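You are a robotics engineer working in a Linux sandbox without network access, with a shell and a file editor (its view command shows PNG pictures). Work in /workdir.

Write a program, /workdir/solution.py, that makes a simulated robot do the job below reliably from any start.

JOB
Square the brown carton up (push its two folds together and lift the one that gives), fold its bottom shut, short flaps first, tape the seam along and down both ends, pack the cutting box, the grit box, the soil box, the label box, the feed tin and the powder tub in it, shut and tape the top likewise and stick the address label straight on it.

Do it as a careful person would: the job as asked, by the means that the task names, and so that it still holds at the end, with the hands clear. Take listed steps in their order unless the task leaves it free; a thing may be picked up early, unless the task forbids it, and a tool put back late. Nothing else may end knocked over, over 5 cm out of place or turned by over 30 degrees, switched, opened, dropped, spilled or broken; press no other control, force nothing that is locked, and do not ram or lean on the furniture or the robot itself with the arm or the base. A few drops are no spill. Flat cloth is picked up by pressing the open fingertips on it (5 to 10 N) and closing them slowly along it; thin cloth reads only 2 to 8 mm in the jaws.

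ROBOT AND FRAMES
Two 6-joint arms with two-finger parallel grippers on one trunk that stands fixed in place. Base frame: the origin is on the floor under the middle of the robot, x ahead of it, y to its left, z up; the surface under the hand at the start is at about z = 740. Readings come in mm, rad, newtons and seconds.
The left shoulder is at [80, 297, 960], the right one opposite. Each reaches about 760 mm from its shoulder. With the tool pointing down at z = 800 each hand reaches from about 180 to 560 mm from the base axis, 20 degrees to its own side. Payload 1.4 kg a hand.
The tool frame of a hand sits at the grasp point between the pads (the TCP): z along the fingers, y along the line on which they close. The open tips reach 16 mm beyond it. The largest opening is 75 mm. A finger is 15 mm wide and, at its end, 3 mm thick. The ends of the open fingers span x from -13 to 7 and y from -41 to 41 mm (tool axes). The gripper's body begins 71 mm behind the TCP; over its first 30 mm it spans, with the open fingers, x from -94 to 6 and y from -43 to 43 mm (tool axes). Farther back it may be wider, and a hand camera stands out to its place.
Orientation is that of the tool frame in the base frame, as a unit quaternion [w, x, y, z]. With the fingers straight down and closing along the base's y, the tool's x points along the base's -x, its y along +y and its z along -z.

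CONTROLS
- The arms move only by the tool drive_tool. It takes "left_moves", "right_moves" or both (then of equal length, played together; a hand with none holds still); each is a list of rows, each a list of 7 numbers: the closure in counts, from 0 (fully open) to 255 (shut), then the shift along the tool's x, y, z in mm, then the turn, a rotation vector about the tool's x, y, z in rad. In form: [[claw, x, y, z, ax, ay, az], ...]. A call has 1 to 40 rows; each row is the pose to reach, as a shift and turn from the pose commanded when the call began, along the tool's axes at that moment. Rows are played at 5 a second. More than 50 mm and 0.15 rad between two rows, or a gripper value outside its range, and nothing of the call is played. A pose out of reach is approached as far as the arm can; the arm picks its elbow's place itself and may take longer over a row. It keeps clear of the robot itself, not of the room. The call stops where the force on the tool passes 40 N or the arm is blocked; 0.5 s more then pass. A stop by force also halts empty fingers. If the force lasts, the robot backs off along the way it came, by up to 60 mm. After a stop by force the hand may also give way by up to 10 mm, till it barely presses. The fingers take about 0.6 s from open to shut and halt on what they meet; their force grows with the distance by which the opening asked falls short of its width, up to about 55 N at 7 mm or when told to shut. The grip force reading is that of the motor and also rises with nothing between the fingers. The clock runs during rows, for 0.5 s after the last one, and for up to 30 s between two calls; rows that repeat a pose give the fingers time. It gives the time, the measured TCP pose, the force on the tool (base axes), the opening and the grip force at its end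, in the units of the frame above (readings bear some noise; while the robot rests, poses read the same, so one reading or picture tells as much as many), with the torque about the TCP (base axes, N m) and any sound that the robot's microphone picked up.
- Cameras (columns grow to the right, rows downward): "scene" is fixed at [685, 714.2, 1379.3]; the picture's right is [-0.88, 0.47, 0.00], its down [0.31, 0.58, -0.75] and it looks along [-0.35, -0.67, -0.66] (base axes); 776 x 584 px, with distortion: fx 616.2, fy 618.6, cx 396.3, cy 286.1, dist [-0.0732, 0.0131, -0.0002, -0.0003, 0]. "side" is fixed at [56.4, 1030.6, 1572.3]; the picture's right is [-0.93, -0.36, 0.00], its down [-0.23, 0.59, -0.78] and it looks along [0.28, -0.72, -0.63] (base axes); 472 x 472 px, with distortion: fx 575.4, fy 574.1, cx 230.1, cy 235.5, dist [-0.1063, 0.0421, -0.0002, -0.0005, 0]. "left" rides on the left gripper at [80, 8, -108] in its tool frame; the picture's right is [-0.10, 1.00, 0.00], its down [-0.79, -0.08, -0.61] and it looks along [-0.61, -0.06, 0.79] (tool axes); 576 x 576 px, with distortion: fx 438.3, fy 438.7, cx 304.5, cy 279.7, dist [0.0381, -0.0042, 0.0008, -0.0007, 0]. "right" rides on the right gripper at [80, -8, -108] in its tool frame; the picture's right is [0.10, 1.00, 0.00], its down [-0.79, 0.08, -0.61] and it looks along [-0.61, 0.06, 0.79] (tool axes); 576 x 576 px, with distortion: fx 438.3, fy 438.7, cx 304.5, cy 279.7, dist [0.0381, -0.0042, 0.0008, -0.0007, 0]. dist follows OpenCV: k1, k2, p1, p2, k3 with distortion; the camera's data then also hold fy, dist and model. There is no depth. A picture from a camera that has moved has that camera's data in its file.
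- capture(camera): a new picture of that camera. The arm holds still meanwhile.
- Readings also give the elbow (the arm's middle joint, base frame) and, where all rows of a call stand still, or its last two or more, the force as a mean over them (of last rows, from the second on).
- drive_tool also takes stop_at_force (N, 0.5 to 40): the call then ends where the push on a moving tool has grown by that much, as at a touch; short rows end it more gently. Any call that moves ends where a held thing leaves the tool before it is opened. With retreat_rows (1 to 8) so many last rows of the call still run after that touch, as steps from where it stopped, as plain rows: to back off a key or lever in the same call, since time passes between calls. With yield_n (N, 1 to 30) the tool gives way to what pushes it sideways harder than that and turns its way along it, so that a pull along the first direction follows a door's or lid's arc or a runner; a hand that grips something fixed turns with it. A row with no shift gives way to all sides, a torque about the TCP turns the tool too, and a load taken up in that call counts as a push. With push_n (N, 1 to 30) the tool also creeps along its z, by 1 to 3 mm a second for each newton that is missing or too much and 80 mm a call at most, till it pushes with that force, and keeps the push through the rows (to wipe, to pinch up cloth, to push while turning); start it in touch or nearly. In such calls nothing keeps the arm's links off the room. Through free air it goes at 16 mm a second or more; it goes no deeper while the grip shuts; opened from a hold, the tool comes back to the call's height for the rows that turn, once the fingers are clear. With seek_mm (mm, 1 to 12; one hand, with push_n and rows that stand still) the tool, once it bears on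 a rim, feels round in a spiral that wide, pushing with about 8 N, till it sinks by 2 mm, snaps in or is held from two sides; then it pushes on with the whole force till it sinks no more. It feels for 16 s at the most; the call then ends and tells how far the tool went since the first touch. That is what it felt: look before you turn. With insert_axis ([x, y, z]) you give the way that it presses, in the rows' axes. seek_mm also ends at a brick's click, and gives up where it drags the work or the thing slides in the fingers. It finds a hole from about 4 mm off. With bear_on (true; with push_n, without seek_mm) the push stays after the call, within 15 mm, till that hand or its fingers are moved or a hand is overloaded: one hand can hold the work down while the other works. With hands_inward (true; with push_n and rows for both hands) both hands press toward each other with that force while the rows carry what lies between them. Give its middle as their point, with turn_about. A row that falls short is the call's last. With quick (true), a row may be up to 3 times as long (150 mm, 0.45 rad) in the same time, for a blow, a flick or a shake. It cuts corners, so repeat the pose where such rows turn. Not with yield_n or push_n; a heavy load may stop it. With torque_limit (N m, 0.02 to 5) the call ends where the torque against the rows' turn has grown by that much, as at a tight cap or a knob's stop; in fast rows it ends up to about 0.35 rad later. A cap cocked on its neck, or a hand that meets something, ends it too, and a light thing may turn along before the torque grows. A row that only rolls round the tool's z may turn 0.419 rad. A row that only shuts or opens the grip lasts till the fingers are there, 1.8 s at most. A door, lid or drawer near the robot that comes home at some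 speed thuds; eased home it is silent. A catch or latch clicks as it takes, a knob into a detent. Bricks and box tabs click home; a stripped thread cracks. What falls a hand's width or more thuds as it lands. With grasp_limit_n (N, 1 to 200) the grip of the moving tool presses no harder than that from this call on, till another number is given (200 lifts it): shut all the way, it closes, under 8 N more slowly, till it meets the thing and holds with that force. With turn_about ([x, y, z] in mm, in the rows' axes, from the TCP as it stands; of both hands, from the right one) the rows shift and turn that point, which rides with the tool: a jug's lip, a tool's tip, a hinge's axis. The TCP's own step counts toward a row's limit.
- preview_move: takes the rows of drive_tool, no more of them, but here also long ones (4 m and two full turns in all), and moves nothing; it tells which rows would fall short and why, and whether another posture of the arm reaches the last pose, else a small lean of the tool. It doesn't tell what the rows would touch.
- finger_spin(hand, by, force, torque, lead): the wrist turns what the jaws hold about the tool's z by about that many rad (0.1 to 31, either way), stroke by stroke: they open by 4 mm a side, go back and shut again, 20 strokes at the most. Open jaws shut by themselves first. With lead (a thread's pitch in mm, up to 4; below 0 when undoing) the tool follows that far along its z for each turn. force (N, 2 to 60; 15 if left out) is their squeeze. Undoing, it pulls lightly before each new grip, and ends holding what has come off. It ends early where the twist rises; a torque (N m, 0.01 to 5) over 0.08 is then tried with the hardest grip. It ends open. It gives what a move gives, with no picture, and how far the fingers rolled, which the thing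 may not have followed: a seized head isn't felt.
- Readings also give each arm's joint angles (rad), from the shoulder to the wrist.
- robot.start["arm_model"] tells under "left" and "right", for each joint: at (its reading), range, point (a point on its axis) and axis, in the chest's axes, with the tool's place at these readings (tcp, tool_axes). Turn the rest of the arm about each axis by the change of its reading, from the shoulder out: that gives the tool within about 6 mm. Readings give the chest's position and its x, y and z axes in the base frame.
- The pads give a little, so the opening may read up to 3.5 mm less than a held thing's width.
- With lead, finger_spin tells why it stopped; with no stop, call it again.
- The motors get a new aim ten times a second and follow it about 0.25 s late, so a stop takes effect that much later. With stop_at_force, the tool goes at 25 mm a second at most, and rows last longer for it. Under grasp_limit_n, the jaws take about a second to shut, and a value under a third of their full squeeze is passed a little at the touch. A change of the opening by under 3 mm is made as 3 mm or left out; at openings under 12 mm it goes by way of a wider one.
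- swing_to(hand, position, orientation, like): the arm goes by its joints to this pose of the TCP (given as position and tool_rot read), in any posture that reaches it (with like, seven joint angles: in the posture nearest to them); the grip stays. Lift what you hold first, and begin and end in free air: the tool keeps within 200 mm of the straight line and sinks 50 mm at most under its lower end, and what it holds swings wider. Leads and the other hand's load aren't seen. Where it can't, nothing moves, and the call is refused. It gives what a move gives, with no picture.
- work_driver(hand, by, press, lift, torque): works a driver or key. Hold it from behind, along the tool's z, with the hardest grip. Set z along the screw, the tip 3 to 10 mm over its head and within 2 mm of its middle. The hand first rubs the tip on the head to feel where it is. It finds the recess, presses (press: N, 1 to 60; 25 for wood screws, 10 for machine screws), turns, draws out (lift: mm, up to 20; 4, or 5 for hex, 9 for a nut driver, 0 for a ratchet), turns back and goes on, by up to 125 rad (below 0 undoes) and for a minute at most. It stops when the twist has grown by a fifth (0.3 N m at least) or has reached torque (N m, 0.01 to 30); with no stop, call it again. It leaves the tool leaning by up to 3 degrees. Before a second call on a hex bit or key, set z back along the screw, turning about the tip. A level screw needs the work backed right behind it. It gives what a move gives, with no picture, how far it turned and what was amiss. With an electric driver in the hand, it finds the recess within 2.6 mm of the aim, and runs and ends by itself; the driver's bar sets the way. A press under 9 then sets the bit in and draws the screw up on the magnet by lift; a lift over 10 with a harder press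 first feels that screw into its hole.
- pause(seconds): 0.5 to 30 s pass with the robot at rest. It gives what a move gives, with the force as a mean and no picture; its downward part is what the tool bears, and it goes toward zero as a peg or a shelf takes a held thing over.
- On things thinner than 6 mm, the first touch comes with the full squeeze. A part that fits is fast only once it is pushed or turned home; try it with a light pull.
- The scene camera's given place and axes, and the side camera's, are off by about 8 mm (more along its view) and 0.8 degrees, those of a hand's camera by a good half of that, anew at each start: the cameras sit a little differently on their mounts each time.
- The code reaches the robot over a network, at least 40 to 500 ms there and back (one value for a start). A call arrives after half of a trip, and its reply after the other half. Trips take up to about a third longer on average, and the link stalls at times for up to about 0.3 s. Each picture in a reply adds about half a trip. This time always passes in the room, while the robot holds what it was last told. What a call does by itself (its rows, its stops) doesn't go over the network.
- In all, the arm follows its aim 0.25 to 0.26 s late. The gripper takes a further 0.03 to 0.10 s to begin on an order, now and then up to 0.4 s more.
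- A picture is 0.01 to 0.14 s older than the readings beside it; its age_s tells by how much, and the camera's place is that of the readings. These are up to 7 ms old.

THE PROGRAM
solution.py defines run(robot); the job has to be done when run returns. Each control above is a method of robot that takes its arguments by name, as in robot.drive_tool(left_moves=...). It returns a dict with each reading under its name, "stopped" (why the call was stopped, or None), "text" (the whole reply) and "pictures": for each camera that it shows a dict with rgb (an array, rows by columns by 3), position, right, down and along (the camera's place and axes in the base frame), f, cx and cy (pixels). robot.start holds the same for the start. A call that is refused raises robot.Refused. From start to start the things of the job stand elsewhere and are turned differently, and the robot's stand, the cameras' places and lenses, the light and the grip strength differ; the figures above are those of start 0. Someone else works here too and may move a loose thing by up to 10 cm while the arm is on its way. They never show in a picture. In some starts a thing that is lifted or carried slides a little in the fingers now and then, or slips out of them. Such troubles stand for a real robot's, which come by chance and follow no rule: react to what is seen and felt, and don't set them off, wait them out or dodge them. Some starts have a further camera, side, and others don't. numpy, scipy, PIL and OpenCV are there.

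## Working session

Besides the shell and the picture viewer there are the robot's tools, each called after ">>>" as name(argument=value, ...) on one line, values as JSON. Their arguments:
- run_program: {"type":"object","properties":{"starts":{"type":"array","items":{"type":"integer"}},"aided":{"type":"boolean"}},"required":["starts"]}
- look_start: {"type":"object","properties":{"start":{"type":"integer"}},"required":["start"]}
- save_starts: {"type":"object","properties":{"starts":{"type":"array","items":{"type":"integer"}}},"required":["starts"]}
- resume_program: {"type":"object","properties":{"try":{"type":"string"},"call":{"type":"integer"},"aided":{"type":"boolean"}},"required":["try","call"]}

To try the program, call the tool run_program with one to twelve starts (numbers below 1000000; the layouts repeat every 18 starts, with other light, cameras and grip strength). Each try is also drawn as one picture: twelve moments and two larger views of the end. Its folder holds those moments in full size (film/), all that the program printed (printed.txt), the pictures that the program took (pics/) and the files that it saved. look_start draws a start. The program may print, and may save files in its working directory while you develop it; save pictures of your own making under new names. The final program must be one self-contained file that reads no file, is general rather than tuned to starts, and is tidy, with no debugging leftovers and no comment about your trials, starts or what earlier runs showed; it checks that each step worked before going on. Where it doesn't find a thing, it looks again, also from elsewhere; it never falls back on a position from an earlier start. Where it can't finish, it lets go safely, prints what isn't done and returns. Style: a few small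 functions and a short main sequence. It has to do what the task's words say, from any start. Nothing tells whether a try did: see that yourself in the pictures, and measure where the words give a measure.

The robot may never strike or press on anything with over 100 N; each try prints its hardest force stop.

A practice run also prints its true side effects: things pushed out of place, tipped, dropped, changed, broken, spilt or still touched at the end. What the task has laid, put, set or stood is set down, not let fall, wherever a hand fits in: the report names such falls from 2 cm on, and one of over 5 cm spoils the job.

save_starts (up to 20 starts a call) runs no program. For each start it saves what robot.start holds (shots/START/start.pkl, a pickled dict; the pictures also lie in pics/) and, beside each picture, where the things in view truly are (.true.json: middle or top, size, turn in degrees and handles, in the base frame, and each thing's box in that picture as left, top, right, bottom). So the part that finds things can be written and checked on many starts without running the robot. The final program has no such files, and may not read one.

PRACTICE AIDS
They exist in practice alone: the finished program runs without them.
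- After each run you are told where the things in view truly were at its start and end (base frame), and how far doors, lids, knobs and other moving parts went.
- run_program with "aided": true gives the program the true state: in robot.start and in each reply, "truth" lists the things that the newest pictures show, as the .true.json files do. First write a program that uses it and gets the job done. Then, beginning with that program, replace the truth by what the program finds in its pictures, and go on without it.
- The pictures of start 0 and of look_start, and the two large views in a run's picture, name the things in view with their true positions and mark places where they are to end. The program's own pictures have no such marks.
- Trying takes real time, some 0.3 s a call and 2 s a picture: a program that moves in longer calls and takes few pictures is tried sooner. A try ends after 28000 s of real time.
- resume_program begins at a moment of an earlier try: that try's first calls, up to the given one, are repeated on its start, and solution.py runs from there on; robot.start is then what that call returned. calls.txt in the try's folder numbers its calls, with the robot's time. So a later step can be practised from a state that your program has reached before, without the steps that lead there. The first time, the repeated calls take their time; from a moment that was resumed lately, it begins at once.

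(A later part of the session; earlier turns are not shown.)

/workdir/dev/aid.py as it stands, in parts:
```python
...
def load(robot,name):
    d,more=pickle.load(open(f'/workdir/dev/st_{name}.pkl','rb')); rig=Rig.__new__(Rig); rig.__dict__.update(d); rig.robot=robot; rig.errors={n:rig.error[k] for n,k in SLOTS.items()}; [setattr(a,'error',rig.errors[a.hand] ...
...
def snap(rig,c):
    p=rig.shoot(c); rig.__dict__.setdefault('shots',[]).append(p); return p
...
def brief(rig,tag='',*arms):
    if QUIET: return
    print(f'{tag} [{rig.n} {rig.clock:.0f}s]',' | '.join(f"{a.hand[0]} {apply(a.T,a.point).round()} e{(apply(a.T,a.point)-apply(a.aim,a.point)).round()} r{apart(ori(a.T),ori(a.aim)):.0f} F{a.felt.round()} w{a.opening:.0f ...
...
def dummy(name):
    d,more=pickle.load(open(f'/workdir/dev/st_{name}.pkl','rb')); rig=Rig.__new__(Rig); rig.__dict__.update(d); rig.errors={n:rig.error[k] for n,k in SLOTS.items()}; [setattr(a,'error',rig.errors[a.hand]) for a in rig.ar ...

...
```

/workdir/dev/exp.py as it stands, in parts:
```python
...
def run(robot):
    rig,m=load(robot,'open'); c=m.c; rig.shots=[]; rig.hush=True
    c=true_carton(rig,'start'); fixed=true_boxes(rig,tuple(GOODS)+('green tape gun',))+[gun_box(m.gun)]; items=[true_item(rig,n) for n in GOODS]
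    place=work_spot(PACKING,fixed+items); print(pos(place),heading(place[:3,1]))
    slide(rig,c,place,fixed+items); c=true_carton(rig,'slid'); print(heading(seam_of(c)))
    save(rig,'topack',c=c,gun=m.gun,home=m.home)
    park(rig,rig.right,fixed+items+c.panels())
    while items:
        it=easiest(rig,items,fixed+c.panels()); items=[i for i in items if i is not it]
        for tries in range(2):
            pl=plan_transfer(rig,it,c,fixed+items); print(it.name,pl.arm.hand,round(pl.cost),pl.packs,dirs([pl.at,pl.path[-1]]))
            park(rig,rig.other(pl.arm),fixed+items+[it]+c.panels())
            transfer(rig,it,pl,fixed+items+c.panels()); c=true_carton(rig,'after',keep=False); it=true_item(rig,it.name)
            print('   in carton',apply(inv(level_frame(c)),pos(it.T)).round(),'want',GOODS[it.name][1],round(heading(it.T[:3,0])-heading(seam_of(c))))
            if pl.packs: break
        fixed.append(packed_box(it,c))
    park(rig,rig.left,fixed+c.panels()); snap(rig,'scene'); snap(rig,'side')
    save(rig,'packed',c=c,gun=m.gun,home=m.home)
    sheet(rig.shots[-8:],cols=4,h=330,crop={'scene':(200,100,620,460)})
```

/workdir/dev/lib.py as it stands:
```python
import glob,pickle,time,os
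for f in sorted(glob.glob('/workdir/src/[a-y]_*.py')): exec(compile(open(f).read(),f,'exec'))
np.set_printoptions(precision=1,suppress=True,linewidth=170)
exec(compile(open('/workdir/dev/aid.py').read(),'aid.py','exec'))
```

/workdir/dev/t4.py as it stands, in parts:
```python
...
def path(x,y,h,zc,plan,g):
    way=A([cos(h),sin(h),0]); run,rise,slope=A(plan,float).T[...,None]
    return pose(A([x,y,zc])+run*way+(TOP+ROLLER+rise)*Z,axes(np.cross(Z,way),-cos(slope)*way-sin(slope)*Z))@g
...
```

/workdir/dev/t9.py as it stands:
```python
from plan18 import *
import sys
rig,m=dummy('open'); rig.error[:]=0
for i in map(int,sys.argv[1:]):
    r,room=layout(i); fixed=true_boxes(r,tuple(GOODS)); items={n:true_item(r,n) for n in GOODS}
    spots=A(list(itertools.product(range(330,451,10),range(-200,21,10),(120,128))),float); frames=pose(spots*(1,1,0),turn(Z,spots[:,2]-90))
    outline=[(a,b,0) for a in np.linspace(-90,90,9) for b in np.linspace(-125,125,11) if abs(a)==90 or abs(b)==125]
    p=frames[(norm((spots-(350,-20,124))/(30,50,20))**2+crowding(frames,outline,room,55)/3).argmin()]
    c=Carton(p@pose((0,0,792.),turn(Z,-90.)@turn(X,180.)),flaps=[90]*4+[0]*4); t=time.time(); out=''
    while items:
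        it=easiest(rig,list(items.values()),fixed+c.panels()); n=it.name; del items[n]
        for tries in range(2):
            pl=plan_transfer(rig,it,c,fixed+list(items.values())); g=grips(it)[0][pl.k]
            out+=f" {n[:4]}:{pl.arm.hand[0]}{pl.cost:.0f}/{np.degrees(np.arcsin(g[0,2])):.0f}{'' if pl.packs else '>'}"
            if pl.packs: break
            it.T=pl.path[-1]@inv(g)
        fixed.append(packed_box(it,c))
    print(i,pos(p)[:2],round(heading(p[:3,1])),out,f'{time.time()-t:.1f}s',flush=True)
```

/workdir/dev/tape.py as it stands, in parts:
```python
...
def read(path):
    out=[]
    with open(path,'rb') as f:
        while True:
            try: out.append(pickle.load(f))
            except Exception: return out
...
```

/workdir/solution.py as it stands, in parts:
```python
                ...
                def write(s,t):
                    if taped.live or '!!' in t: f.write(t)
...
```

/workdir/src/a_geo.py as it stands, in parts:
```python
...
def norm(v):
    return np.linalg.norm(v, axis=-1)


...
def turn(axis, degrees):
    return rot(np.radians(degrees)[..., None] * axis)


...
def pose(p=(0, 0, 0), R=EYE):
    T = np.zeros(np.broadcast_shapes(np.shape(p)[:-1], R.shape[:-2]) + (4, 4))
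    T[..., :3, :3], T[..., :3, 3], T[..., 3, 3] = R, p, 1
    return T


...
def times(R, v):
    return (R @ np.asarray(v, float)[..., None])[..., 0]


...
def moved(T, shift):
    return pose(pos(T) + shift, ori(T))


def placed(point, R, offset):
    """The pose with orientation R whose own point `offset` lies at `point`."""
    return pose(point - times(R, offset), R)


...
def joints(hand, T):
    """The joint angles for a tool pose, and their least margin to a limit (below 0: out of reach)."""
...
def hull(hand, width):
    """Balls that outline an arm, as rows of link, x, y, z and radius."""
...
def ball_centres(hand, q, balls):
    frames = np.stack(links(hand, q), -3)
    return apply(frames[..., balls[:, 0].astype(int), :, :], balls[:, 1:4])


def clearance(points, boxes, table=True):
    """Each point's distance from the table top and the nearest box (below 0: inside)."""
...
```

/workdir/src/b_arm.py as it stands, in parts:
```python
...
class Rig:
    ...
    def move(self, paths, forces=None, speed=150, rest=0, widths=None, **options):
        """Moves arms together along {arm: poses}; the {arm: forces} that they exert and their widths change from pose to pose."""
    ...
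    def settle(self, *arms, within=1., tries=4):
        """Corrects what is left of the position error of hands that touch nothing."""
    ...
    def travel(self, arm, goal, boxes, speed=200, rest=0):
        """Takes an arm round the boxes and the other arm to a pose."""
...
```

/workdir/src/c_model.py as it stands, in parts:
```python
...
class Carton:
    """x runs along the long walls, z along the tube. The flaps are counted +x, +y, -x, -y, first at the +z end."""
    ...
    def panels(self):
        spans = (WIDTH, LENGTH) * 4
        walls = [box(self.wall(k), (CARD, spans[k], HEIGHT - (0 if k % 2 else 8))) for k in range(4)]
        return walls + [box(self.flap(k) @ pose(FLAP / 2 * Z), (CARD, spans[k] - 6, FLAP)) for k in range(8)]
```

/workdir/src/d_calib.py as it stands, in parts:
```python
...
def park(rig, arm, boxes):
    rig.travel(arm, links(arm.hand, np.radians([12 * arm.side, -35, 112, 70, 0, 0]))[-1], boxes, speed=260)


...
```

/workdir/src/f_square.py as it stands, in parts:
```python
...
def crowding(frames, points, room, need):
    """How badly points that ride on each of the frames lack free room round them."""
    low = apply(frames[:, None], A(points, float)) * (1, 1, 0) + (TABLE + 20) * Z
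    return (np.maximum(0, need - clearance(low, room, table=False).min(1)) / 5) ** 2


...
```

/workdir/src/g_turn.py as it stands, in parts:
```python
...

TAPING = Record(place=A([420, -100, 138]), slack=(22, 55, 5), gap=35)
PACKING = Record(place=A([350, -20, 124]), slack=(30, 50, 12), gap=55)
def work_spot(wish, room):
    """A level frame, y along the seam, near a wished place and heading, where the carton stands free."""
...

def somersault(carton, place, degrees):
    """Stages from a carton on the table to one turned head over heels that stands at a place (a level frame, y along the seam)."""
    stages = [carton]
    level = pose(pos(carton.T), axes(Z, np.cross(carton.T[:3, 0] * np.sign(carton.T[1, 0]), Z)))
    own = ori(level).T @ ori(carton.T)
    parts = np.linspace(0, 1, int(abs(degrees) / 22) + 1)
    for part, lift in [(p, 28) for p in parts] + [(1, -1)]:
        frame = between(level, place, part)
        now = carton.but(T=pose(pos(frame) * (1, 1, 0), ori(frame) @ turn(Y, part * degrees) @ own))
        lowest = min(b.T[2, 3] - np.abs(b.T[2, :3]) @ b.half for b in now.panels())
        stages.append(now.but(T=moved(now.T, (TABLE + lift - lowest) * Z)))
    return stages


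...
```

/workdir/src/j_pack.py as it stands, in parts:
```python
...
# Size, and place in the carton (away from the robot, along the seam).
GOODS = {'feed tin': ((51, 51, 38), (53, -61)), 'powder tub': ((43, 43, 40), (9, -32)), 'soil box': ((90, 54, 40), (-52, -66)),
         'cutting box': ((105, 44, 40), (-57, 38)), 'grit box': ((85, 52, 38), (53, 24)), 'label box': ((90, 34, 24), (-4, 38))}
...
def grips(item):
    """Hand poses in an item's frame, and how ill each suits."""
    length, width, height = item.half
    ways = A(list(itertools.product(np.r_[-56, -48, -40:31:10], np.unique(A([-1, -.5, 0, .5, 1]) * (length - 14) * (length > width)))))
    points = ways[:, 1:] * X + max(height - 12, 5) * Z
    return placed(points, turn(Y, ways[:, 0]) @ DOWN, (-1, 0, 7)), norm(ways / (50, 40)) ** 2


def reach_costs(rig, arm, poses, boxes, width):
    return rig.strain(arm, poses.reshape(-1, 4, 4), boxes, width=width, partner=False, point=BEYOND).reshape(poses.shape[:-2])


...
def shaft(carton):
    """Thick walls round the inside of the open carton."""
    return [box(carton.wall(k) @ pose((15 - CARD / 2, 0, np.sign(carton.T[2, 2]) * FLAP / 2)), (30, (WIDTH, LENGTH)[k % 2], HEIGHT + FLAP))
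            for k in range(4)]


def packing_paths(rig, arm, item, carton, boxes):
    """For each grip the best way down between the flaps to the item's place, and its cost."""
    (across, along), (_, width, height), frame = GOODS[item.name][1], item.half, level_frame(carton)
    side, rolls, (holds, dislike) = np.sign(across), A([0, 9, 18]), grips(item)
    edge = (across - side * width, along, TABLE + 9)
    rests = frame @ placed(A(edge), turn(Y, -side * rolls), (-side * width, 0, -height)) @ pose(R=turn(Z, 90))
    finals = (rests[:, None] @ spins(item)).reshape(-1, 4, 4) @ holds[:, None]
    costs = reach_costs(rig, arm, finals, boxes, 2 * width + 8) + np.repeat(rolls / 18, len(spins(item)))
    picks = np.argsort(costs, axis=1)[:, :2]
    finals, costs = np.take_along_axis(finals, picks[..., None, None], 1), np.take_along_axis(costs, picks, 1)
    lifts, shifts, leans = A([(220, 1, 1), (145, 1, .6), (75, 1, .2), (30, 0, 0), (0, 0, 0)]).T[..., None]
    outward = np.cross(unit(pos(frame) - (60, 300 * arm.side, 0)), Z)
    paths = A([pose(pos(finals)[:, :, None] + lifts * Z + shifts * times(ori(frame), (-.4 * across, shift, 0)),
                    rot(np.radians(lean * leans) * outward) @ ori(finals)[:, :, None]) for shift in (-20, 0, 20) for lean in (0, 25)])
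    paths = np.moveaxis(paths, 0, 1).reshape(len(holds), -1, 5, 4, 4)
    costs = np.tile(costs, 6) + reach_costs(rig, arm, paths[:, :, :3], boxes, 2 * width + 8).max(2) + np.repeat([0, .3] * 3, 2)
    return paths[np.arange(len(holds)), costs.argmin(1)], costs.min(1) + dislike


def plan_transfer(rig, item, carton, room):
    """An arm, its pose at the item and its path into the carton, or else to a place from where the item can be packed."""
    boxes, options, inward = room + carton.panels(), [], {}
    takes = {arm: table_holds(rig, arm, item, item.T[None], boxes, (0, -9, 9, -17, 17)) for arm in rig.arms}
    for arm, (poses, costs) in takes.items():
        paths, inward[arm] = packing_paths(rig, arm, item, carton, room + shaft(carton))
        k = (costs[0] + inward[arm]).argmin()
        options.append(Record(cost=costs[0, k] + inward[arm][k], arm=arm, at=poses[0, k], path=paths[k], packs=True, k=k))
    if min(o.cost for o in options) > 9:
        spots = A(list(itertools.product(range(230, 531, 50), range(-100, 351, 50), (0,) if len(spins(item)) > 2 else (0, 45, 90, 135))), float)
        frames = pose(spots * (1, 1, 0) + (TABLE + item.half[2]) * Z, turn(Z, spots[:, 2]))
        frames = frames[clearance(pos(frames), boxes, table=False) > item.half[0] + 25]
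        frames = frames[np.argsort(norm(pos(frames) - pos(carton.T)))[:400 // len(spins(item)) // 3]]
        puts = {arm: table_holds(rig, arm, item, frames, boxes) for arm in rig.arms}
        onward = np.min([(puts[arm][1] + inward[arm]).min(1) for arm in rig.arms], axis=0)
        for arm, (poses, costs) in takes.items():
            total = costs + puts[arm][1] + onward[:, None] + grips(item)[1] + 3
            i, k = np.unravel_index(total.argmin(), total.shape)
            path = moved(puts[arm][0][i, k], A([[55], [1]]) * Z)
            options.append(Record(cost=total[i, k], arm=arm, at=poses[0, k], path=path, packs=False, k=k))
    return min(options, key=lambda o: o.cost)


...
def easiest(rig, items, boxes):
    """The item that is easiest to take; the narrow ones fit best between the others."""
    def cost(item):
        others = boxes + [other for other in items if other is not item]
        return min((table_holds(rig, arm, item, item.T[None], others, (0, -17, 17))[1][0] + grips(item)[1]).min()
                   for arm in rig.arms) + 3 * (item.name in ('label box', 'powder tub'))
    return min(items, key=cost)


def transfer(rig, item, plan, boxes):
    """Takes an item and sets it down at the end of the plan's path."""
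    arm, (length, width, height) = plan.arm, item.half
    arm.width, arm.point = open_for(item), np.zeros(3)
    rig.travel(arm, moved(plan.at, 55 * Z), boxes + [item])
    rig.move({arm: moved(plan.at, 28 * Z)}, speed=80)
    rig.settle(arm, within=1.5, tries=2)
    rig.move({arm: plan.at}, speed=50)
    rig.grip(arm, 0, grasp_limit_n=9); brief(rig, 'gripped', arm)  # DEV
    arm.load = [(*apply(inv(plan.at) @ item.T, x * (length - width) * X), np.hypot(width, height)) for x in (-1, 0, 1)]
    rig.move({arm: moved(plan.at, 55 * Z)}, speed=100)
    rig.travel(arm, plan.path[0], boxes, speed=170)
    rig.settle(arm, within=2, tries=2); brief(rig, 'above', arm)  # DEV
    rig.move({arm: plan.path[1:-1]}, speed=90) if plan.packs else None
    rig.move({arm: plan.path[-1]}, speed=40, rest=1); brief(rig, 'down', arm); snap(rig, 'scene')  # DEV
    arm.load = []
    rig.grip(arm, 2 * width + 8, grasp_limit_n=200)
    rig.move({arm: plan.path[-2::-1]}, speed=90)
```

View /workdir/pics/a.png

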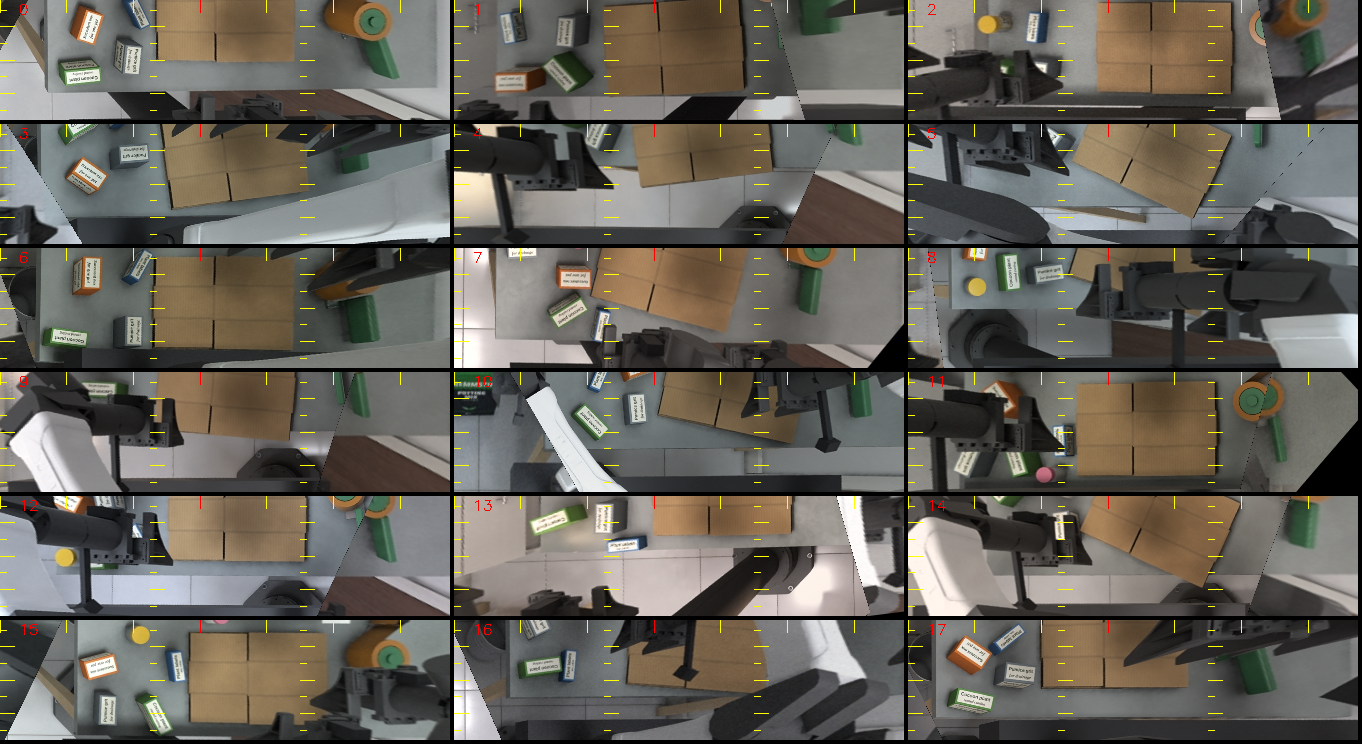

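```bash
cd /workdir/dev; cat > t10.py <<'E'
from plan18 import *
rig,m=dummy('open'); rig.error[:]=0
for n,p in {'soil box':(-52,-71),'cutting box':(-57,31),'label box':(-4,22),'grit box':(53,16),'powder tub':(6,-47),'feed tin':(55,-60)}.items(): GOODS[n]=(GOODS[n][0],p)
for p in [(x,y,h) for h in (130,138) for x in (400,420) for y in (-30,-60,-90)]+[(440,-60,138),(380,-90,138),(380,-120,138)]:
    P=pose((p[0],p[1],0),turn(Z,p[2]-90.))
    c=Carton(P@pose((0,0,792.),turn(Z,-90.)@turn(X,180.)),flaps=[90]*4+[0]*4); out=''
    for n,(sz,_) in GOODS.items():
        it=box(pose(),sz); it.name=n
        out+=f' {n[:4]} '+'/'.join('%2.0f'%packing_paths(rig,a,it,c,shaft(c))[1].min() for a in rig.arms)
    print(p,out)
E
python t10.py
```

```text
(400, -30, 130)  feed  3/ 5 powd  0/ 1 soil  7/28 cutt  7/27 grit  7/ 7 labe  3/21
(400, -60, 130)  feed  3/ 5 powd  1/ 1 soil  7/28 cutt  7/26 grit  7/ 7 labe  3/22
(400, -90, 130)  feed  3/ 5 powd  1/ 1 soil  7/30 cutt 10/25 grit  8/ 6 labe  9/10
(420, -30, 130)  feed  3/ 5 powd  0/ 1 soil  7/29 cutt  7/29 grit  7/ 7 labe  3/21
(420, -60, 130)  feed  3/ 5 powd  1/ 1 soil  7/29 cutt 10/27 grit  8/ 7 labe  4/10
(420, -90, 130)  feed  3/ 5 powd  1/ 1 soil  7/31 cutt 32/26 grit 25/ 7 labe 28/ 9
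(400, -30, 138)  feed  3/ 5 powd  0/ 1 soil  7/31 cutt  7/27 grit  7/ 7 labe  3/ 9
(400, -60, 138)  feed  3/ 5 powd  1/ 1 soil  7/32 cutt  7/26 grit  7/ 7 labe  3/ 8
(400, -90, 138)  feed  3/ 5 powd  1/ 1 soil  7/32 cutt 11/26 grit 25/ 6 labe  9/ 8
(420, -30, 138)  feed  3/ 5 powd  0/ 1 soil  7/32 cutt  7/29 grit  7/ 7 labe  3/ 9
(420, -60, 138)  feed  3/ 5 powd  1/ 1 soil  7/32 cutt  8/27 grit  7/ 7 labe  4/ 8
(420, -90, 138)  feed  3/ 5 powd  1/ 1 soil  7/32 cutt 32/27 grit 25/ 6 labe 28/ 7
(440, -60, 138)  feed  3/ 5 powd  1/ 1 soil  7/32 cutt 12/30 grit 25/ 7 labe 12/ 7
(380, -90, 138)  feed  3/ 5 powd  1/ 1 soil  7/32 cutt  7/25 grit  7/ 6 labe  3/ 8
(380, -120, 138)  feed  3/ 4 powd  1/ 1 soil  7/31 cutt 12/25 grit 25/ 6 labe 11/ 7
```

```bash
cd /workdir; python - <<'E'
s=open('src/j_pack.py').read()
a=s.index("GOODS = {"); b=s.index("BEYOND")
s=s[:a]+'''GOODS = {'feed tin': ((51, 51, 38), (54, -61)), 'powder tub': ((43, 43, 40), (6, -48)), 'soil box': ((90, 54, 40), (-52, -69)),
         'cutting box': ((105, 44, 40), (-57, 34)), 'grit box': ((85, 52, 38), (53, 18)), 'label box': ((90, 34, 24), (-4, 26))}
'''+s[b:]
open('src/j_pack.py','w').write(s)
s=open('src/g_turn.py').read()
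a=s.index("TAPING = "); b=s.index("def somersault")
s=s[:a]+'''def work_spot(room):
    """A level frame, y along the seam, where the carton stands free and the hands reach it well."""
    spots = A(list(itertools.product(range(372, 443, 10), range(-100, 1, 10), range(130, 147, 4))), float)
    frames = pose(spots * (1, 1, 0), turn(Z, spots[:, 2] - 90))
    outline = [(a, b, 0) for a in np.linspace(-90, 90, 9) for b in np.linspace(-125, 125, 11) if abs(a) == 90 or abs(b) == 125]
    cost = norm((spots - (412, -60, 138)) / (15, 25, 5)) ** 2 + crowding(frames, outline, room, 35) / 3
    cost += crowding(frames, [(a, b, 0) for a in (-25, 25) for b in (-160, 150)], room, 22) / 3
    return frames[cost.argmin()]


'''+s[b:]
open('src/g_turn.py','w').write(s)
s=open('dev/exp.py').read()
s=s.replace("work_spot(PACKING,fixed+items)","work_spot(fixed)")
open('dev/exp.py','w').write(s)
E
rm -f dev/log* pics/a.png
```

```text
(no output)
```

>>> resume_program(try="075_start0", call=217, aided=true)

```text
start 0: the program ran to its end; ended at 493 s after 124 calls; force stops 0; side effects: none; picture: runs/078_start0/film.png
truly, at the start (base frame, mm): brown carton middle [429.0, 21.0, 742.0], turned -90.0 degrees; cutting box middle [272.0, 385.0, 760.0], turned 95.0 degrees; brown carton inside top [384.0, 21.0, 828.0], turned -90.0 degrees; grit box middle [316.0, 240.0, 759.0], turned 174.0 degrees; soil box middle [412.0, 363.0, 760.0], turned -18.0 degrees; label box middle [443.0, 209.0, 752.0], turned 26.0 degrees; feed tin middle [526.0, 367.0, 759.0], turned 14.0 degrees; powder tub middle [561.0, 184.0, 760.0], turned 93.0 degrees; address label middle [611.0, -191.0, 815.0], turned -98.0 degrees; brown carton front bottom flap middle [335.0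, 22.0, 742.0], turned to 0.0 degrees (shut 90.0, open 0.0); brown carton left bottom flap middle [339.0, 57.0, 749.0], turned to 0.0 degrees (shut 90.0, open 0.0); brown carton back bottom flap middle [334.0, -148.0, 752.0], turned to 0.0 degrees (shut 90.0, open 0.0); brown carton left wall middle [429.0, 56.0, 749.0], turned to 2.0 degrees (shut 90.0, open 0.0); brown carton back wall middle [428.0, -149.0, 752.0], turned to 178.0 degrees (shut 90.0, open 0.0); brown carton left top flap middle [519.0, 56.0, 749.0], turned to 0.0 degrees (shut 90.0, open 0.0); brown carton front top flap middle [523.0, 21.0, 742.0], turned to 0.0 degrees (shut 90.0, open 0.0)
truly, at the end (base frame, mm): brown carton middle [456.0, 7.0, 792.0], turned -41.0 degrees; cutting box middle [333.0, -74.0, 767.0], turned -48.0 degrees; grit box middle [417.0, -8.0, 765.0], turned 139.0 degrees; soil box middle [420.0, -138.0, 767.0], turned -47.0 degrees; address label middle [611.0, -191.0, 815.0], turned -98.0 degrees; brown carton back top flap middle [341.0, -123.0, 886.0], turned to 0.4 degrees (shut 90.0, open 0.0); green tape gun middle [393.0, -445.0, 769.0], turned 38.0 degrees; brown carton back wall middle [341.0, -123.0, 792.0], turned to 89.8 degrees (shut 90.0, open 0.0); brown carton left top flap middle [306.0, 23.0, 882.0], turned to -1.5 degrees (shut 90.0, open 0.0); brown carton right top flap middle [490.0, -138.0, 882.0], turned to 0.0 degrees (shut 90.0, open 0.0); brown carton right wall middle [490.0, -138.0, 792.0], turned to 90.2 degrees (shut 90.0, open 0.0); brown carton left wall middle [307.0, 22.0, 792.0], turned to 90.2 degrees (shut 90.0, open 0.0); brown carton back bottom flap middle [369.0, -90.0, 742.0], turned to 90.1 degrees (shut 90.0, open 0.0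); brown carton front top flap middle [456.0, 7.0, 886.0], turned to 0.7 degrees (shut 90.0, open 0.0)
truly, parts that move: brown carton front bottom flap turns from 90 (shut) to 0 (open) degrees: 0 at the start, 0 to 0 on the way, 0 at the end; brown carton left bottom flap turns from 90 (shut) to 0 (open) degrees: 0 at the start, 0 to 96.8 on the way, 89.9 at the end; brown carton back bottom flap turns from 90 (shut) to 0 (open) degrees: 0 at the start, 0 to 90.2 on the way, 90.1 at the end; brown carton left wall turns from 90 (shut) to 0 (open) degrees: 2 at the start, 2 to 90.2 on the way, 90.2 at the end; brown carton back wall turns from 90 (shut) to 0 (open) degrees: 178 at the start, 89.8 to 178 on the way, 89.8 at the end; brown carton left top flap turns from 90 (shut) to 0 (open) degrees: 0 at the start, -3.4 to 0 on the way, -1.5 at the end; brown carton front top flap turns from 90 (shut) to 0 (open) degrees: 0 at the start, 0 to 0.7 on the way, 0.7 at the end; brown carton right top flap turns from 90 (shut) to 0 (open) degrees: 0 at the start, 0 to 0 on the way, 0 at the end
```

```bash
cd /workdir; cat dev/log*.txt
```

```text
tape 101214_0 replays 0
start [219 294s] at [390. -79. 792.] x [ 75. -66.  -0.] z [  -0.   -0. -100.] corner 90 [98. 90. 97. 91.  0.  0.  0.  0.]
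[402. -60.   0.] 137.99999999993236
   end left 0.9 [(-61, 60, 124), (-61, 60, 124), (-61, 60, 124)]
   end right 2.2 [(87, 53, -155), (87, 53, -155), (87, 53, -155)]
slid [231 307s] at [399. -58. 792.] x [ 75. -66.   0.] z [   0.   -0. -100.] corner 90 [98. 90. 96. 91.  0.  0.  0.  0.]
138.83852651313097
saved topack call 231
feed tin left 2 True [(-26, 40, 153), (-4, 48, 142)]
gripped [239 322s] l [518. 366. 771.] e[-3. -3.  0.] r0 F[-1.  0.  2.] w50
above [243 330s] l [ 454.  -81. 1000.] e[-1. -0. -5.] r1 F[ 1. -2.  0.] w50
down [245 335s] l [470. -65. 791.] e[ 2. -1.  5.] r0 F[-0. -0.  2.] w50
after [250 340s] at [399. -59. 792.] x [ 75. -66.   0.] z [   0.   -0. -100.] corner 90 [96. 90. 96. 91.  0.  0.  0.  1.]
   in carton [ 48. -64. 772.] want (54, -61) -122
soil box left 8 True [(-17, 20, 162), (-81, 26, 145)]
gripped [257 352s] l [391. 369. 775.] e[-3. -0.  1.] r1 F[1. 1. 2.] w54
above [261 359s] l [ 419. -101.  999.] e[ -5.   5. -11.] r2 F[ 0.  0. -2.] w54
down [263 364s] l [ 408. -119.  792.] e[-2.  3.  2.] r1 F[-1.  2.  2.] w54
after [268 369s] at [399. -59. 792.] x [ 75. -66.   0.] z [   0.   -0. -100.] corner 90 [92. 90. 93. 91.  0.  0.  0.  1.]
   in carton [-45. -67. 769.] want (-52, -69) -184
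cutting box left 11 True [(94, 10, -85), (-101, 20, 141)]
gripped [275 382s] l [265. 418. 773.] e[-3. -3. -2.] r1 F[0. 0. 2.] w44
above [279 391s] l [ 400.  -88. 1004.] e[-1.  2. -4.] r1 F[-1.  1. -1.] w44
down [281 396s] l [373. -94. 793.] e[2. 0. 4.] r0 F[-0.  1.  2.] w44
after [286 401s] at [398. -58. 792.] x [ 75. -66.  -0.] z [  -0.    0. -100.] corner 90 [92. 90. 90. 91.  0.  0. -2.  1.]
   in carton [-52.  35. 768.] want (-57, 34) -175
grit box left 6 True [(-6, 10, 173), (19, 20, 135)]
gripped [293 413s] l [342. 233. 771.] e[-1. -0. -1.] r0 F[ 0. -0.  2.] w52
above [297 421s] l [ 433.  -63. 1002.] e[ 0. -1. -6.] r1 F[ 1. -1. -2.] w52
down [299 426s] l [429. -32. 789.] e[-3.  0.  1.] r1 F[ 0. -1.  2.] w52
after [304 431s] at [398. -58. 792.] x [ 75. -66.  -0.] z [  -0.    0. -100.] corner 90 [92. 90. 90. 91.  0.  0. -2.  1.]
   in carton [ 45.  18. 765.] want (53, 18) -2
powder tub left 21 True [(-87, 20, 92), (-41, 20, 138)]
gripped [310 442s] l [559. 188. 770.] e[-2.  1. -4.] r0 F[-1.  0.  1.] w42
above [313 448s] l [ 433.  -84. 1003.] e[-1.  1.  0.] r0 F[-0. -1. -2.] w43
down [315 452s] l [440. -86. 814.] e[ 4. -3. 31.] r2 F[-1.  0. 12.] w43
after [320 458s] at [398. -58. 792.] x [ 75. -66.  -0.] z [  -0.    0. -100.] corner 90 [92. 90. 90. 91.  0.  0. -2.  1.]
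   in carton [  7. -44. 792.] want (6, -48) 1
label box left 10 True [(25, 10, -154), (-41, 10, 138)]
gripped [327 470s] l [466. 223. 764.] e[-3.  1.  0.] r1 F[-0.  0.  1.] w34
above [331 478s] l [414. -76. 992.] e[-0. -1. -0.] r0 F[-0.  1. -1.] w34
down [333 483s] l [397. -63. 799.] e[-1. -0. 27.] r1 F[1. 1. 6.] w34
after [338 488s] at [398. -58. 792.] x [ 75. -66.  -0.] z [  -0.    0. -100.] corner 90 [92. 90. 90. 91.  0.  0. -2.  1.]
   in carton [ -4.  20. 758.] want (-4, 26) -183
saved packed call 341
```

```bash
cd /workdir/dev; cat > t10.py <<'E'
from plan18 import *
rig,m=dummy('open'); rig.error[:]=0
P=pose((412,-60,0),turn(Z,48.))
c=Carton(P@pose((0,0,792.),turn(Z,-90.)@turn(X,180.)),flaps=[90]*4+[0]*4); arm=rig.left; b=hull('left',59)
for al in (-75,-88):
 for lean in (30,40,48,56):
  for roll in (9,18):
   for spin in (0,):
    R=turn(Y,-roll)@turn(Z,-90+spin)@turn(Y,-lean)@DOWN
    T=P@placed(A([52,al,749+28.]),R,(-1,0,7)); q,mg=joints('left',T); C=ball_centres('left',q,b)
    out=[]
    for k,bx in enumerate(shaft(c)):
        d=clearance(C,[bx],False)-b[:,4]; i=d.argmin(); out.append((int(d[i]),b[i,:4].astype(int).tolist()))
    print(al,lean,roll,mg.round(2),[o for o in out if o[0]<12],(C[:,2]-b[:,4]).min().round()-747,reach_costs(rig,arm,T[None],shaft(c),59).round())
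E
python t10.py
```

```text
-75 30 9 0.43 [(0, [6, -85, -51, -66]), (-16, [6, -3, 51, -66])] 15.0 [39.]
-75 30 18 0.42 [(0, [6, -85, 51, -66]), (-5, [6, -3, 51, -66])] 10.0 [25.]
-75 40 9 0.84 [(-17, [6, -3, 51, -66])] 14.0 [41.]
-75 40 18 0.84 [(-7, [6, -3, 51, -66])] 10.0 [27.]
-75 48 9 1.14 [(-18, [6, -3, 51, -66])] 15.0 [43.]
-75 48 18 1.14 [(-9, [6, -3, 51, -66])] 10.0 [29.]
-75 56 9 1.08 [(-13, [2, 245, 0, 60]), (-20, [6, -3, 51, -66])] 7.0 [44.]
-75 56 18 1.05 [(-18, [2, 245, 0, 60]), (-11, [6, -3, 51, -66])] 9.0 [36.]
-88 30 9 0.3 [(-13, [6, -85, -51, -66]), (-16, [6, -3, 51, -66])] 15.0 [39.]
-88 30 18 0.3 [(-13, [6, -85, 51, -66]), (-5, [6, -3, 51, -66])] 10.0 [38.]
-88 40 9 0.71 [(5, [6, -85, -51, -66]), (-17, [6, -3, 51, -66])] 14.0 [41.]
-88 40 18 0.71 [(5, [6, -85, 51, -66]), (-7, [6, -3, 51, -66])] 10.0 [27.]
-88 48 9 1.01 [(-18, [6, -3, 51, -66])] 15.0 [43.]
-88 48 18 1.01 [(-9, [6, -3, 51, -66])] 10.0 [29.]
-88 56 9 1.12 [(-4, [2, 245, 0, 60]), (-20, [6, -3, 51, -66])] 7.0 [44.]
-88 56 18 1.09 [(-7, [2, 245, 0, 60]), (-11, [6, -3, 51, -66])] 9.0 [32.]
```

```bash
cd /workdir; python - <<'E'
s=open('src/j_pack.py').read()
a=s.index("GOODS = {"); b=s.index("BEYOND")
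s=s[:a]+'''GOODS = {'powder tub': ((43, 43, 40), (17, -93)), 'label box': ((90, 34, 24), (-4, 26)), 'feed tin': ((51, 51, 38), (54, -49)),
         'soil box': ((90, 54, 40), (-52, -69)), 'cutting box': ((105, 44, 40), (-57, 34)), 'grit box': ((85, 52, 38), (53, 25))}
'''+s[b:]
s=s.replace("np.r_[-56, -48, -40:31:10]","np.r_[-56, -48, -42, -36, -30:31:10]").replace("(length - 14)","(length - 12)")
s=s.replace("3 * (item.name in ('label box', 'powder tub'))","2 * list(GOODS).index(item.name)").replace("; the narrow ones fit best between the others",", with a liking for the order of GOODS")
s=s.replace("min(o.cost for o in options) > 9","min(o.cost for o in options) > 13").replace("grips(item)[1] + 3","grips(item)[1] + 6")
open('src/j_pack.py','w').write(s)
s=open('dev/t9.py').read()
a=s.index("    spots="); b=s.index("    c=Carton")
s=s[:a]+"    p=work_spot(fixed)\n"+s[b:]
s=s.replace("    while items:","    items={n:v for n,v in items.items() if clearance(pos(v.T),c.panels(),False)>70 and norm(pos(v.T)-pos(c.T))>140 or v.__setattr__('T',pose((300+60*len(n)%200,480+20*len(n),760.))) or 1}\n    while items:")
open('dev/t9.py','w').write(s)
E
cd dev; export OMP_NUM_THREADS=1 OPENBLAS_NUM_THREADS=1; (python t9.py 0 1 2 3 4 5 6 7 8 > o1 &  python t9.py 9 10 11 12 13 14 15 16 17 > o2; wait); cat o1 o2
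```

```text
0 [402. -60.] 138  powd:l2/48 labe:l4/10 feed:l6/30 soil:l7/20 cutt:l7/0 grit:l6/10 1.3s
1 [412. -60.] 138  powd:l2/48 labe:l4/10 feed:l7/42 soil:l7/20 cutt:l8/10 grit:l7/10 1.4s
2 [412. -60.] 138  powd:l2/48 labe:l4/10 feed:l6/30 soil:l7/20 cutt:l7/10 grit:l7/10 1.4s
3 [412. -60.] 138  powd:l2/48 labe:l4/10 feed:l6/30 soil:l7/20 cutt:l7/10 grit:l7/10 1.4s
4 [412. -60.] 138  powd:l2/48 labe:l4/10 feed:l7/48 soil:l8/30 cutt:l7/10 grit:l7/10 1.2s
5 [412. -60.] 138  powd:l2/48 labe:l4/10 feed:l6/36 soil:l7/20 cutt:l7/10 grit:l8/10 1.3s
6 [402. -20.] 142  powd:l2/48 labe:l4/10 feed:l6/30 soil:l7/30 cutt:l9/10 grit:r9/0 1.3s
7 [412. -60.] 138  powd:l2/48 labe:l4/10 feed:l6/30 soil:l7/20 cutt:l7/10 grit:l7/10 1.4s
8 [412. -60.] 138  powd:l2/48 labe:l4/10 feed:l6/30 soil:l7/20 cutt:l7/10 grit:l7/10 1.3s
9 [412. -60.] 138  labe:l10/36> labe:l4/10 powd:l11/56 feed:l6/30 soil:l7/20 cutt:l7/10 grit:l7/10 1.8s
10 [412. -60.] 138  powd:l2/48 labe:l4/10 feed:l6/30 soil:l8/20 cutt:l7/10 grit:l7/10 1.2s
11 [412. -60.] 138  powd:r6/48 labe:r12/48> labe:l4/10 feed:l6/30 soil:l7/20 cutt:l7/10 grit:l8/10 1.8s
12 [412. -60.] 138  powd:l2/48 labe:l4/10 feed:l6/30 soil:l7/20 cutt:l7/10 grit:l7/10 1.4s
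13 [412. -60.] 138  labe:l7/10 powd:l4/48 feed:l6/30 cutt:l7/10 grit:l7/10 soil:l12/20 1.2s
14 [412. -60.] 138  powd:l3/48 labe:l4/10 feed:l6/30 soil:l7/20 cutt:l7/10 grit:l7/10 1.3s
15 [412. -60.] 138  powd:l2/48 labe:l7/10 feed:r4/42 soil:l7/20 cutt:l13/-20> cutt:l7/10 grit:l13/-20> grit:r7/0 2.7s
16 [412. -60.] 138  labe:l5/10 powd:l5/48 feed:l6/30 cutt:l7/10 soil:l8/20 grit:l7/10 1.3s
17 [412. -60.] 138  powd:l2/48 labe:l4/10 feed:l6/30 soil:l7/20 cutt:l7/10 grit:l7/10 1.3s
```

```bash
cd /workdir; python - <<'E'
s=open('src/j_pack.py').read()
s=s.replace("def transfer(",'''def ease_down(rig, arm, goal):
    """Lowers what is held; if it lands on a neighbour, feels round for the gap."""
    rig.move({arm: moved(goal, 12 * Z)}, speed=40, rest=1)
    for bearing in range(0, 720, 80):
        height = arm.T[2, 3] - goal[2, 3]
        if height < 19:
            break
        print('   feel', round(height), bearing)  # DEV
        rig.move({arm: moved(goal, (height - 12) * Z + times(turn(Z, bearing), (8 + bearing / 60) * X))}, speed=40, rest=1)
    rig.move({arm: moved(arm.aim, (max(goal[2, 3], arm.T[2, 3] - 19) - arm.aim[2, 3]) * Z)}, speed=40, rest=1)


def transfer(''')
s=s.replace("rig.move({arm: plan.path[-1]}, speed=40, rest=1); brief","ease_down(rig, arm, plan.path[-1]); brief")
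s=s.replace("    rig.settle(arm, within=2, tries=2); brief(rig, 'above', arm)  # DEV\n    rig.move({arm: plan.path[1:-1]}, speed=90) if plan.packs else None\n","    rig.move({arm: plan.path[:-2]}, speed=90) if plan.packs else None\n    rig.move({arm: plan.path[-2]}, speed=60)\n    rig.settle(arm, within=2, tries=2); brief(rig, 'above', arm)  # DEV\n")
s=s.replace("(75, 1, .2), (30, 0, 0)","(85, 1, .2), (46, 0, 0)")
open('src/j_pack.py','w').write(s)
s=open('dev/exp.py').read()
s=s.replace("load(robot,'open')","load(robot,'topack')")
a=s.index("    place=work"); b=s.index("    park(rig,rig.right")
s=s[:a]+s[b:]
s=s.replace("park(rig,rig.left,fixed+c.panels()); snap(rig,'scene'); snap(rig,'side')","rig.travel(rig.left,placed(pos(c.T)+(-60,90,260),turn(Z,-50)@turn(Y,10)@DOWN,TIP),fixed+c.panels()); snap(rig,'left'); park(rig,rig.left,fixed+c.panels()); snap(rig,'scene')")
s=s.replace("rig.shots[-8:],cols=4,h=330","rig.shots[-2:],cols=4,h=400")
open('dev/exp.py','w').write(s)
E
rm -f dev/log* pics/a.png
```

```text
(no output)
```

>>> resume_program(try="078_start0", call=231, aided=true)

```text
start 0: the program ran to its end; ended at 510 s after 122 calls; force stops 0; side effects: none; picture: runs/079_start0/film.png
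truly, at the start (base frame, mm): brown carton middle [429.0, 21.0, 742.0], turned -90.0 degrees; cutting box middle [272.0, 385.0, 760.0], turned 95.0 degrees; brown carton inside top [384.0, 21.0, 828.0], turned -90.0 degrees; grit box middle [316.0, 240.0, 759.0], turned 174.0 degrees; soil box middle [412.0, 363.0, 760.0], turned -18.0 degrees; label box middle [443.0, 209.0, 752.0], turned 26.0 degrees; feed tin middle [526.0, 367.0, 759.0], turned 14.0 degrees; powder tub middle [561.0, 184.0, 760.0], turned 93.0 degrees; address label middle [611.0, -191.0, 815.0], turned -98.0 degrees; brown carton front bottom flap middle [335.0, 22.0, 742.0], turned to 0.0 degrees (shut 90.0, open 0.0); brown carton left bottom flap middle [339.0, 57.0, 749.0], turned to 0.0 degrees (shut 90.0, open 0.0); brown carton back bottom flap middle [334.0, -148.0, 752.0], turned to 0.0 degrees (shut 90.0, open 0.0); brown carton left wall middle [429.0, 56.0, 749.0], turned to 2.0 degrees (shut 90.0, open 0.0); brown carton back wall middle [428.0, -149.0, 752.0], turned to 178.0 degrees (shut 90.0, open 0.0); brown carton left top flap middle [519.0, 56.0, 749.0], turned to 0.0 degrees (shut 90.0, open 0.0); brown carton front top flap middle [523.0, 21.0, 742.0], turned to 0.0 degrees (shut 90.0, open 0.0)
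truly, at the end (base frame, mm): brown carton middle [456.0, 7.0, 792.0], turned -41.0 degrees; cutting box middle [335.0, -75.0, 767.0], turned -38.0 degrees; grit box middle [420.0, -16.0, 765.0], turned 140.0 degrees; soil box middle [416.0, -135.0, 767.0], turned -45.0 degrees; feed tin middle [474.0, -60.0, 766.0], turned -104.0 degrees; powder tub middle [480.0, -109.0, 767.0], turned 19.0 degrees; address label middle [611.0, -191.0, 815.0], turned -98.0 degrees; brown carton back top flap middle [341.0, -122.0, 886.0], turned to 0.4 degrees (shut 90.0, open 0.0); green tape gun middle [393.0, -445.0, 769.0], turned 38.0 degrees; brown carton back wall middle [341.0, -123.0, 792.0], turned to 89.8 degrees (shut 90.0, open 0.0); brown carton right top flap middle [491.0, -139.0, 882.0], turned to -1.5 degrees (shut 90.0, open 0.0); brown carton left top flap middle [306.0, 23.0, 882.0], turned to -1.5 degrees (shut 90.0, open 0.0); brown carton right wall middle [490.0, -138.0, 792.0], turned to 90.2 degrees (shut 90.0, open 0.0); brown carton left wall middle [307.0, 23.0, 792.0], turned to 90.2 degrees (shut 90.0, open 0.0); brown carton back bottom flap middle [369.0, -90.0, 742.0], turned to 90.1 degrees (shut 90.0, open 0.0); brown carton front top flap middle [455.0, 7.0, 886.0], turned to 0.7 degrees (shut 90.0, open 0.0)
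truly, parts that move: brown carton front bottom flap turns from 90 (shut) to 0 (open) degrees: 0 at the start, 0 to 90.3 on the way, 90.3 at the end; brown carton left bottom flap turns from 90 (shut) to 0 (open) degrees: 0 at the start, 0 to 96.8 on the way, 90 at the end; brown carton back bottom flap turns from 90 (shut) to 0 (open) degrees: 0 at the start, 0 to 90.2 on the way, 90.1 at the end; brown carton left wall turns from 90 (shut) to 0 (open) degrees: 2 at the start, 2 to 90.2 on the way, 90.2 at the end; brown carton back wall turns from 90 (shut) to 0 (open) degrees: 178 at the start, 89.8 to 178 on the way, 89.8 at the end; brown carton left top flap turns from 90 (shut) to 0 (open) degrees: 0 at the start, -1.6 to 0 on the way, -1.5 at the end; brown carton front top flap turns from 90 (shut) to 0 (open) degrees: 0 at the start, 0 to 0.7 on the way, 0.7 at the end; brown carton right top flap turns from 90 (shut) to 0 (open) degrees: 0 at the start, -2.5 to 0 on the way, -1.5 at the end
```

```bash
cd /workdir; cat dev/log*.txt
```

```text
tape 101823_0 replays 0
start [233 308s] at [399. -58. 792.] x [ 75. -66.   0.] z [   0.   -0. -100.] corner 90 [98. 90. 96. 91.  0.  0.  0.  0.]
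powder tub left 1 True [(32, 48, -147), (-33, 48, 128)]
gripped [241 325s] l [553. 179. 772.] e[-3. -1. -0.] r1 F[0. 1. 3.] w42
above [247 336s] l [ 473. -105.  828.] e[ 1.  2. -2.] r0 F[-2.  2.  0.] w42
down [249 339s] l [ 475. -106.  787.] e[2. 1. 3.] r0 F[-0.  0.  3.] w42
after [254 344s] at [399. -58. 792.] x [ 75. -66.   0.] z [   0.   -0. -100.] corner 90 [96. 90. 96. 91.  0.  0.  0.  1.]
   in carton [ 15. -97. 770.] want (17, -93) -120
label box left 8 True [(25, 10, -154), (-41, 10, 138)]
gripped [261 356s] l [470. 224. 763.] e[-0.  2. -0.] r0 F[-1. -1.  2.] w34
above [267 368s] l [401. -66. 820.] e[ 1. -2.  2.] r0 F[ 1. -2.  0.] w34
down [269 371s] l [399. -65. 778.] e[-1. -0.  5.] r0 F[-2.  2.  2.] w34
after [274 376s] at [398. -58. 792.] x [ 75. -66.   0.] z [   0.    0. -100.] corner 90 [96. 90. 94. 91.  0.  0. -1.  1.]
   in carton [ -5.  26. 764.] want (-4, 26) -181
feed tin left 2 True [(93, 42, -86), (-5, 50, 141)]
gripped [281 390s] l [524. 361. 770.] e[-2. -1. -1.] r0 F[-4.  1.  2.] w50
above [287 401s] l [458. -55. 830.] e[-1.  1. -2.] r0 F[-3.  3. -0.] w50
down [289 404s] l [460. -54. 790.] e[1. 1. 4.] r0 F[-0. -0.  2.] w50
after [294 409s] at [398. -58. 792.] x [ 75. -66.   0.] z [   0.    0. -100.] corner 90 [94. 90. 94. 91.  0.  0. -1.  1.]
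   in carton [ 48. -48. 771.] want (54, -49) -242
soil box left 8 True [(-17, 10, 162), (-101, 20, 141)]
gripped [301 422s] l [376. 372. 772.] e[-2. -2. -3.] r0 F[-0.  0.  2.] w54
above [306 432s] l [ 397. -108.  836.] e[-0.  2. -1.] r0 F[-3.  4. -1.] w54
down [308 435s] l [ 396. -108.  790.] e[-1.  2. -1.] r1 F[ 1. -1.  1.] w54
after [313 441s] at [398. -58. 792.] x [ 75. -66.   0.] z [   0.    0. -100.] corner 90 [90. 90. 91. 91.  0.  0. -1.  1.]
   in carton [-46. -65. 767.] want (-52, -69) -182
cutting box left 9 True [(94, 10, -85), (-101, 20, 141)]
gripped [320 454s] l [268. 421. 772.] e[-1. -2. -2.] r0 F[-0.  0.  2.] w43
above [324 465s] l [372. -94. 833.] e[-0.  1. -2.] r0 F[ 0. -0.  1.] w43
down [326 468s] l [371. -95. 795.] e[-1. -0.  6.] r0 F[-0.  1.  3.] w43
after [331 473s] at [398. -58. 792.] x [ 75. -66.  -0.] z [  -0.    0. -100.] corner 90 [90. 90. 90. 91.  0.  0. -2.  1.]
   in carton [-55.  36. 767.] want (-57, 34) -177
grit box left 9 True [(0, 0, 173), (48, 18, 138)]
gripped [336 483s] l [329. 236. 771.] e[-2.  2. -2.] r1 F[0. 0. 1.] w52
above [342 494s] l [418. -21. 848.] e[ 1. -2. 13.] r1 F[-1.  2. -1.] w52
  > 343 ['the left forearm leant on something, up to 4 N'] []
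  > 344 ['the left forearm leant on something, up to 5 N'] []
down [344 497s] l [424. -28. 792.] e[ 6. -9.  3.] r3 F[ 2. -3.  1.] w52
after [349 502s] at [398. -58. 792.] x [ 75. -66.  -0.] z [  -0.    0. -100.] corner 90 [90. 90. 90. 91. -2.  0. -2.  1.]
   in carton [ 46.  11. 765.] want (53, 25) 1
saved packed call 353
```

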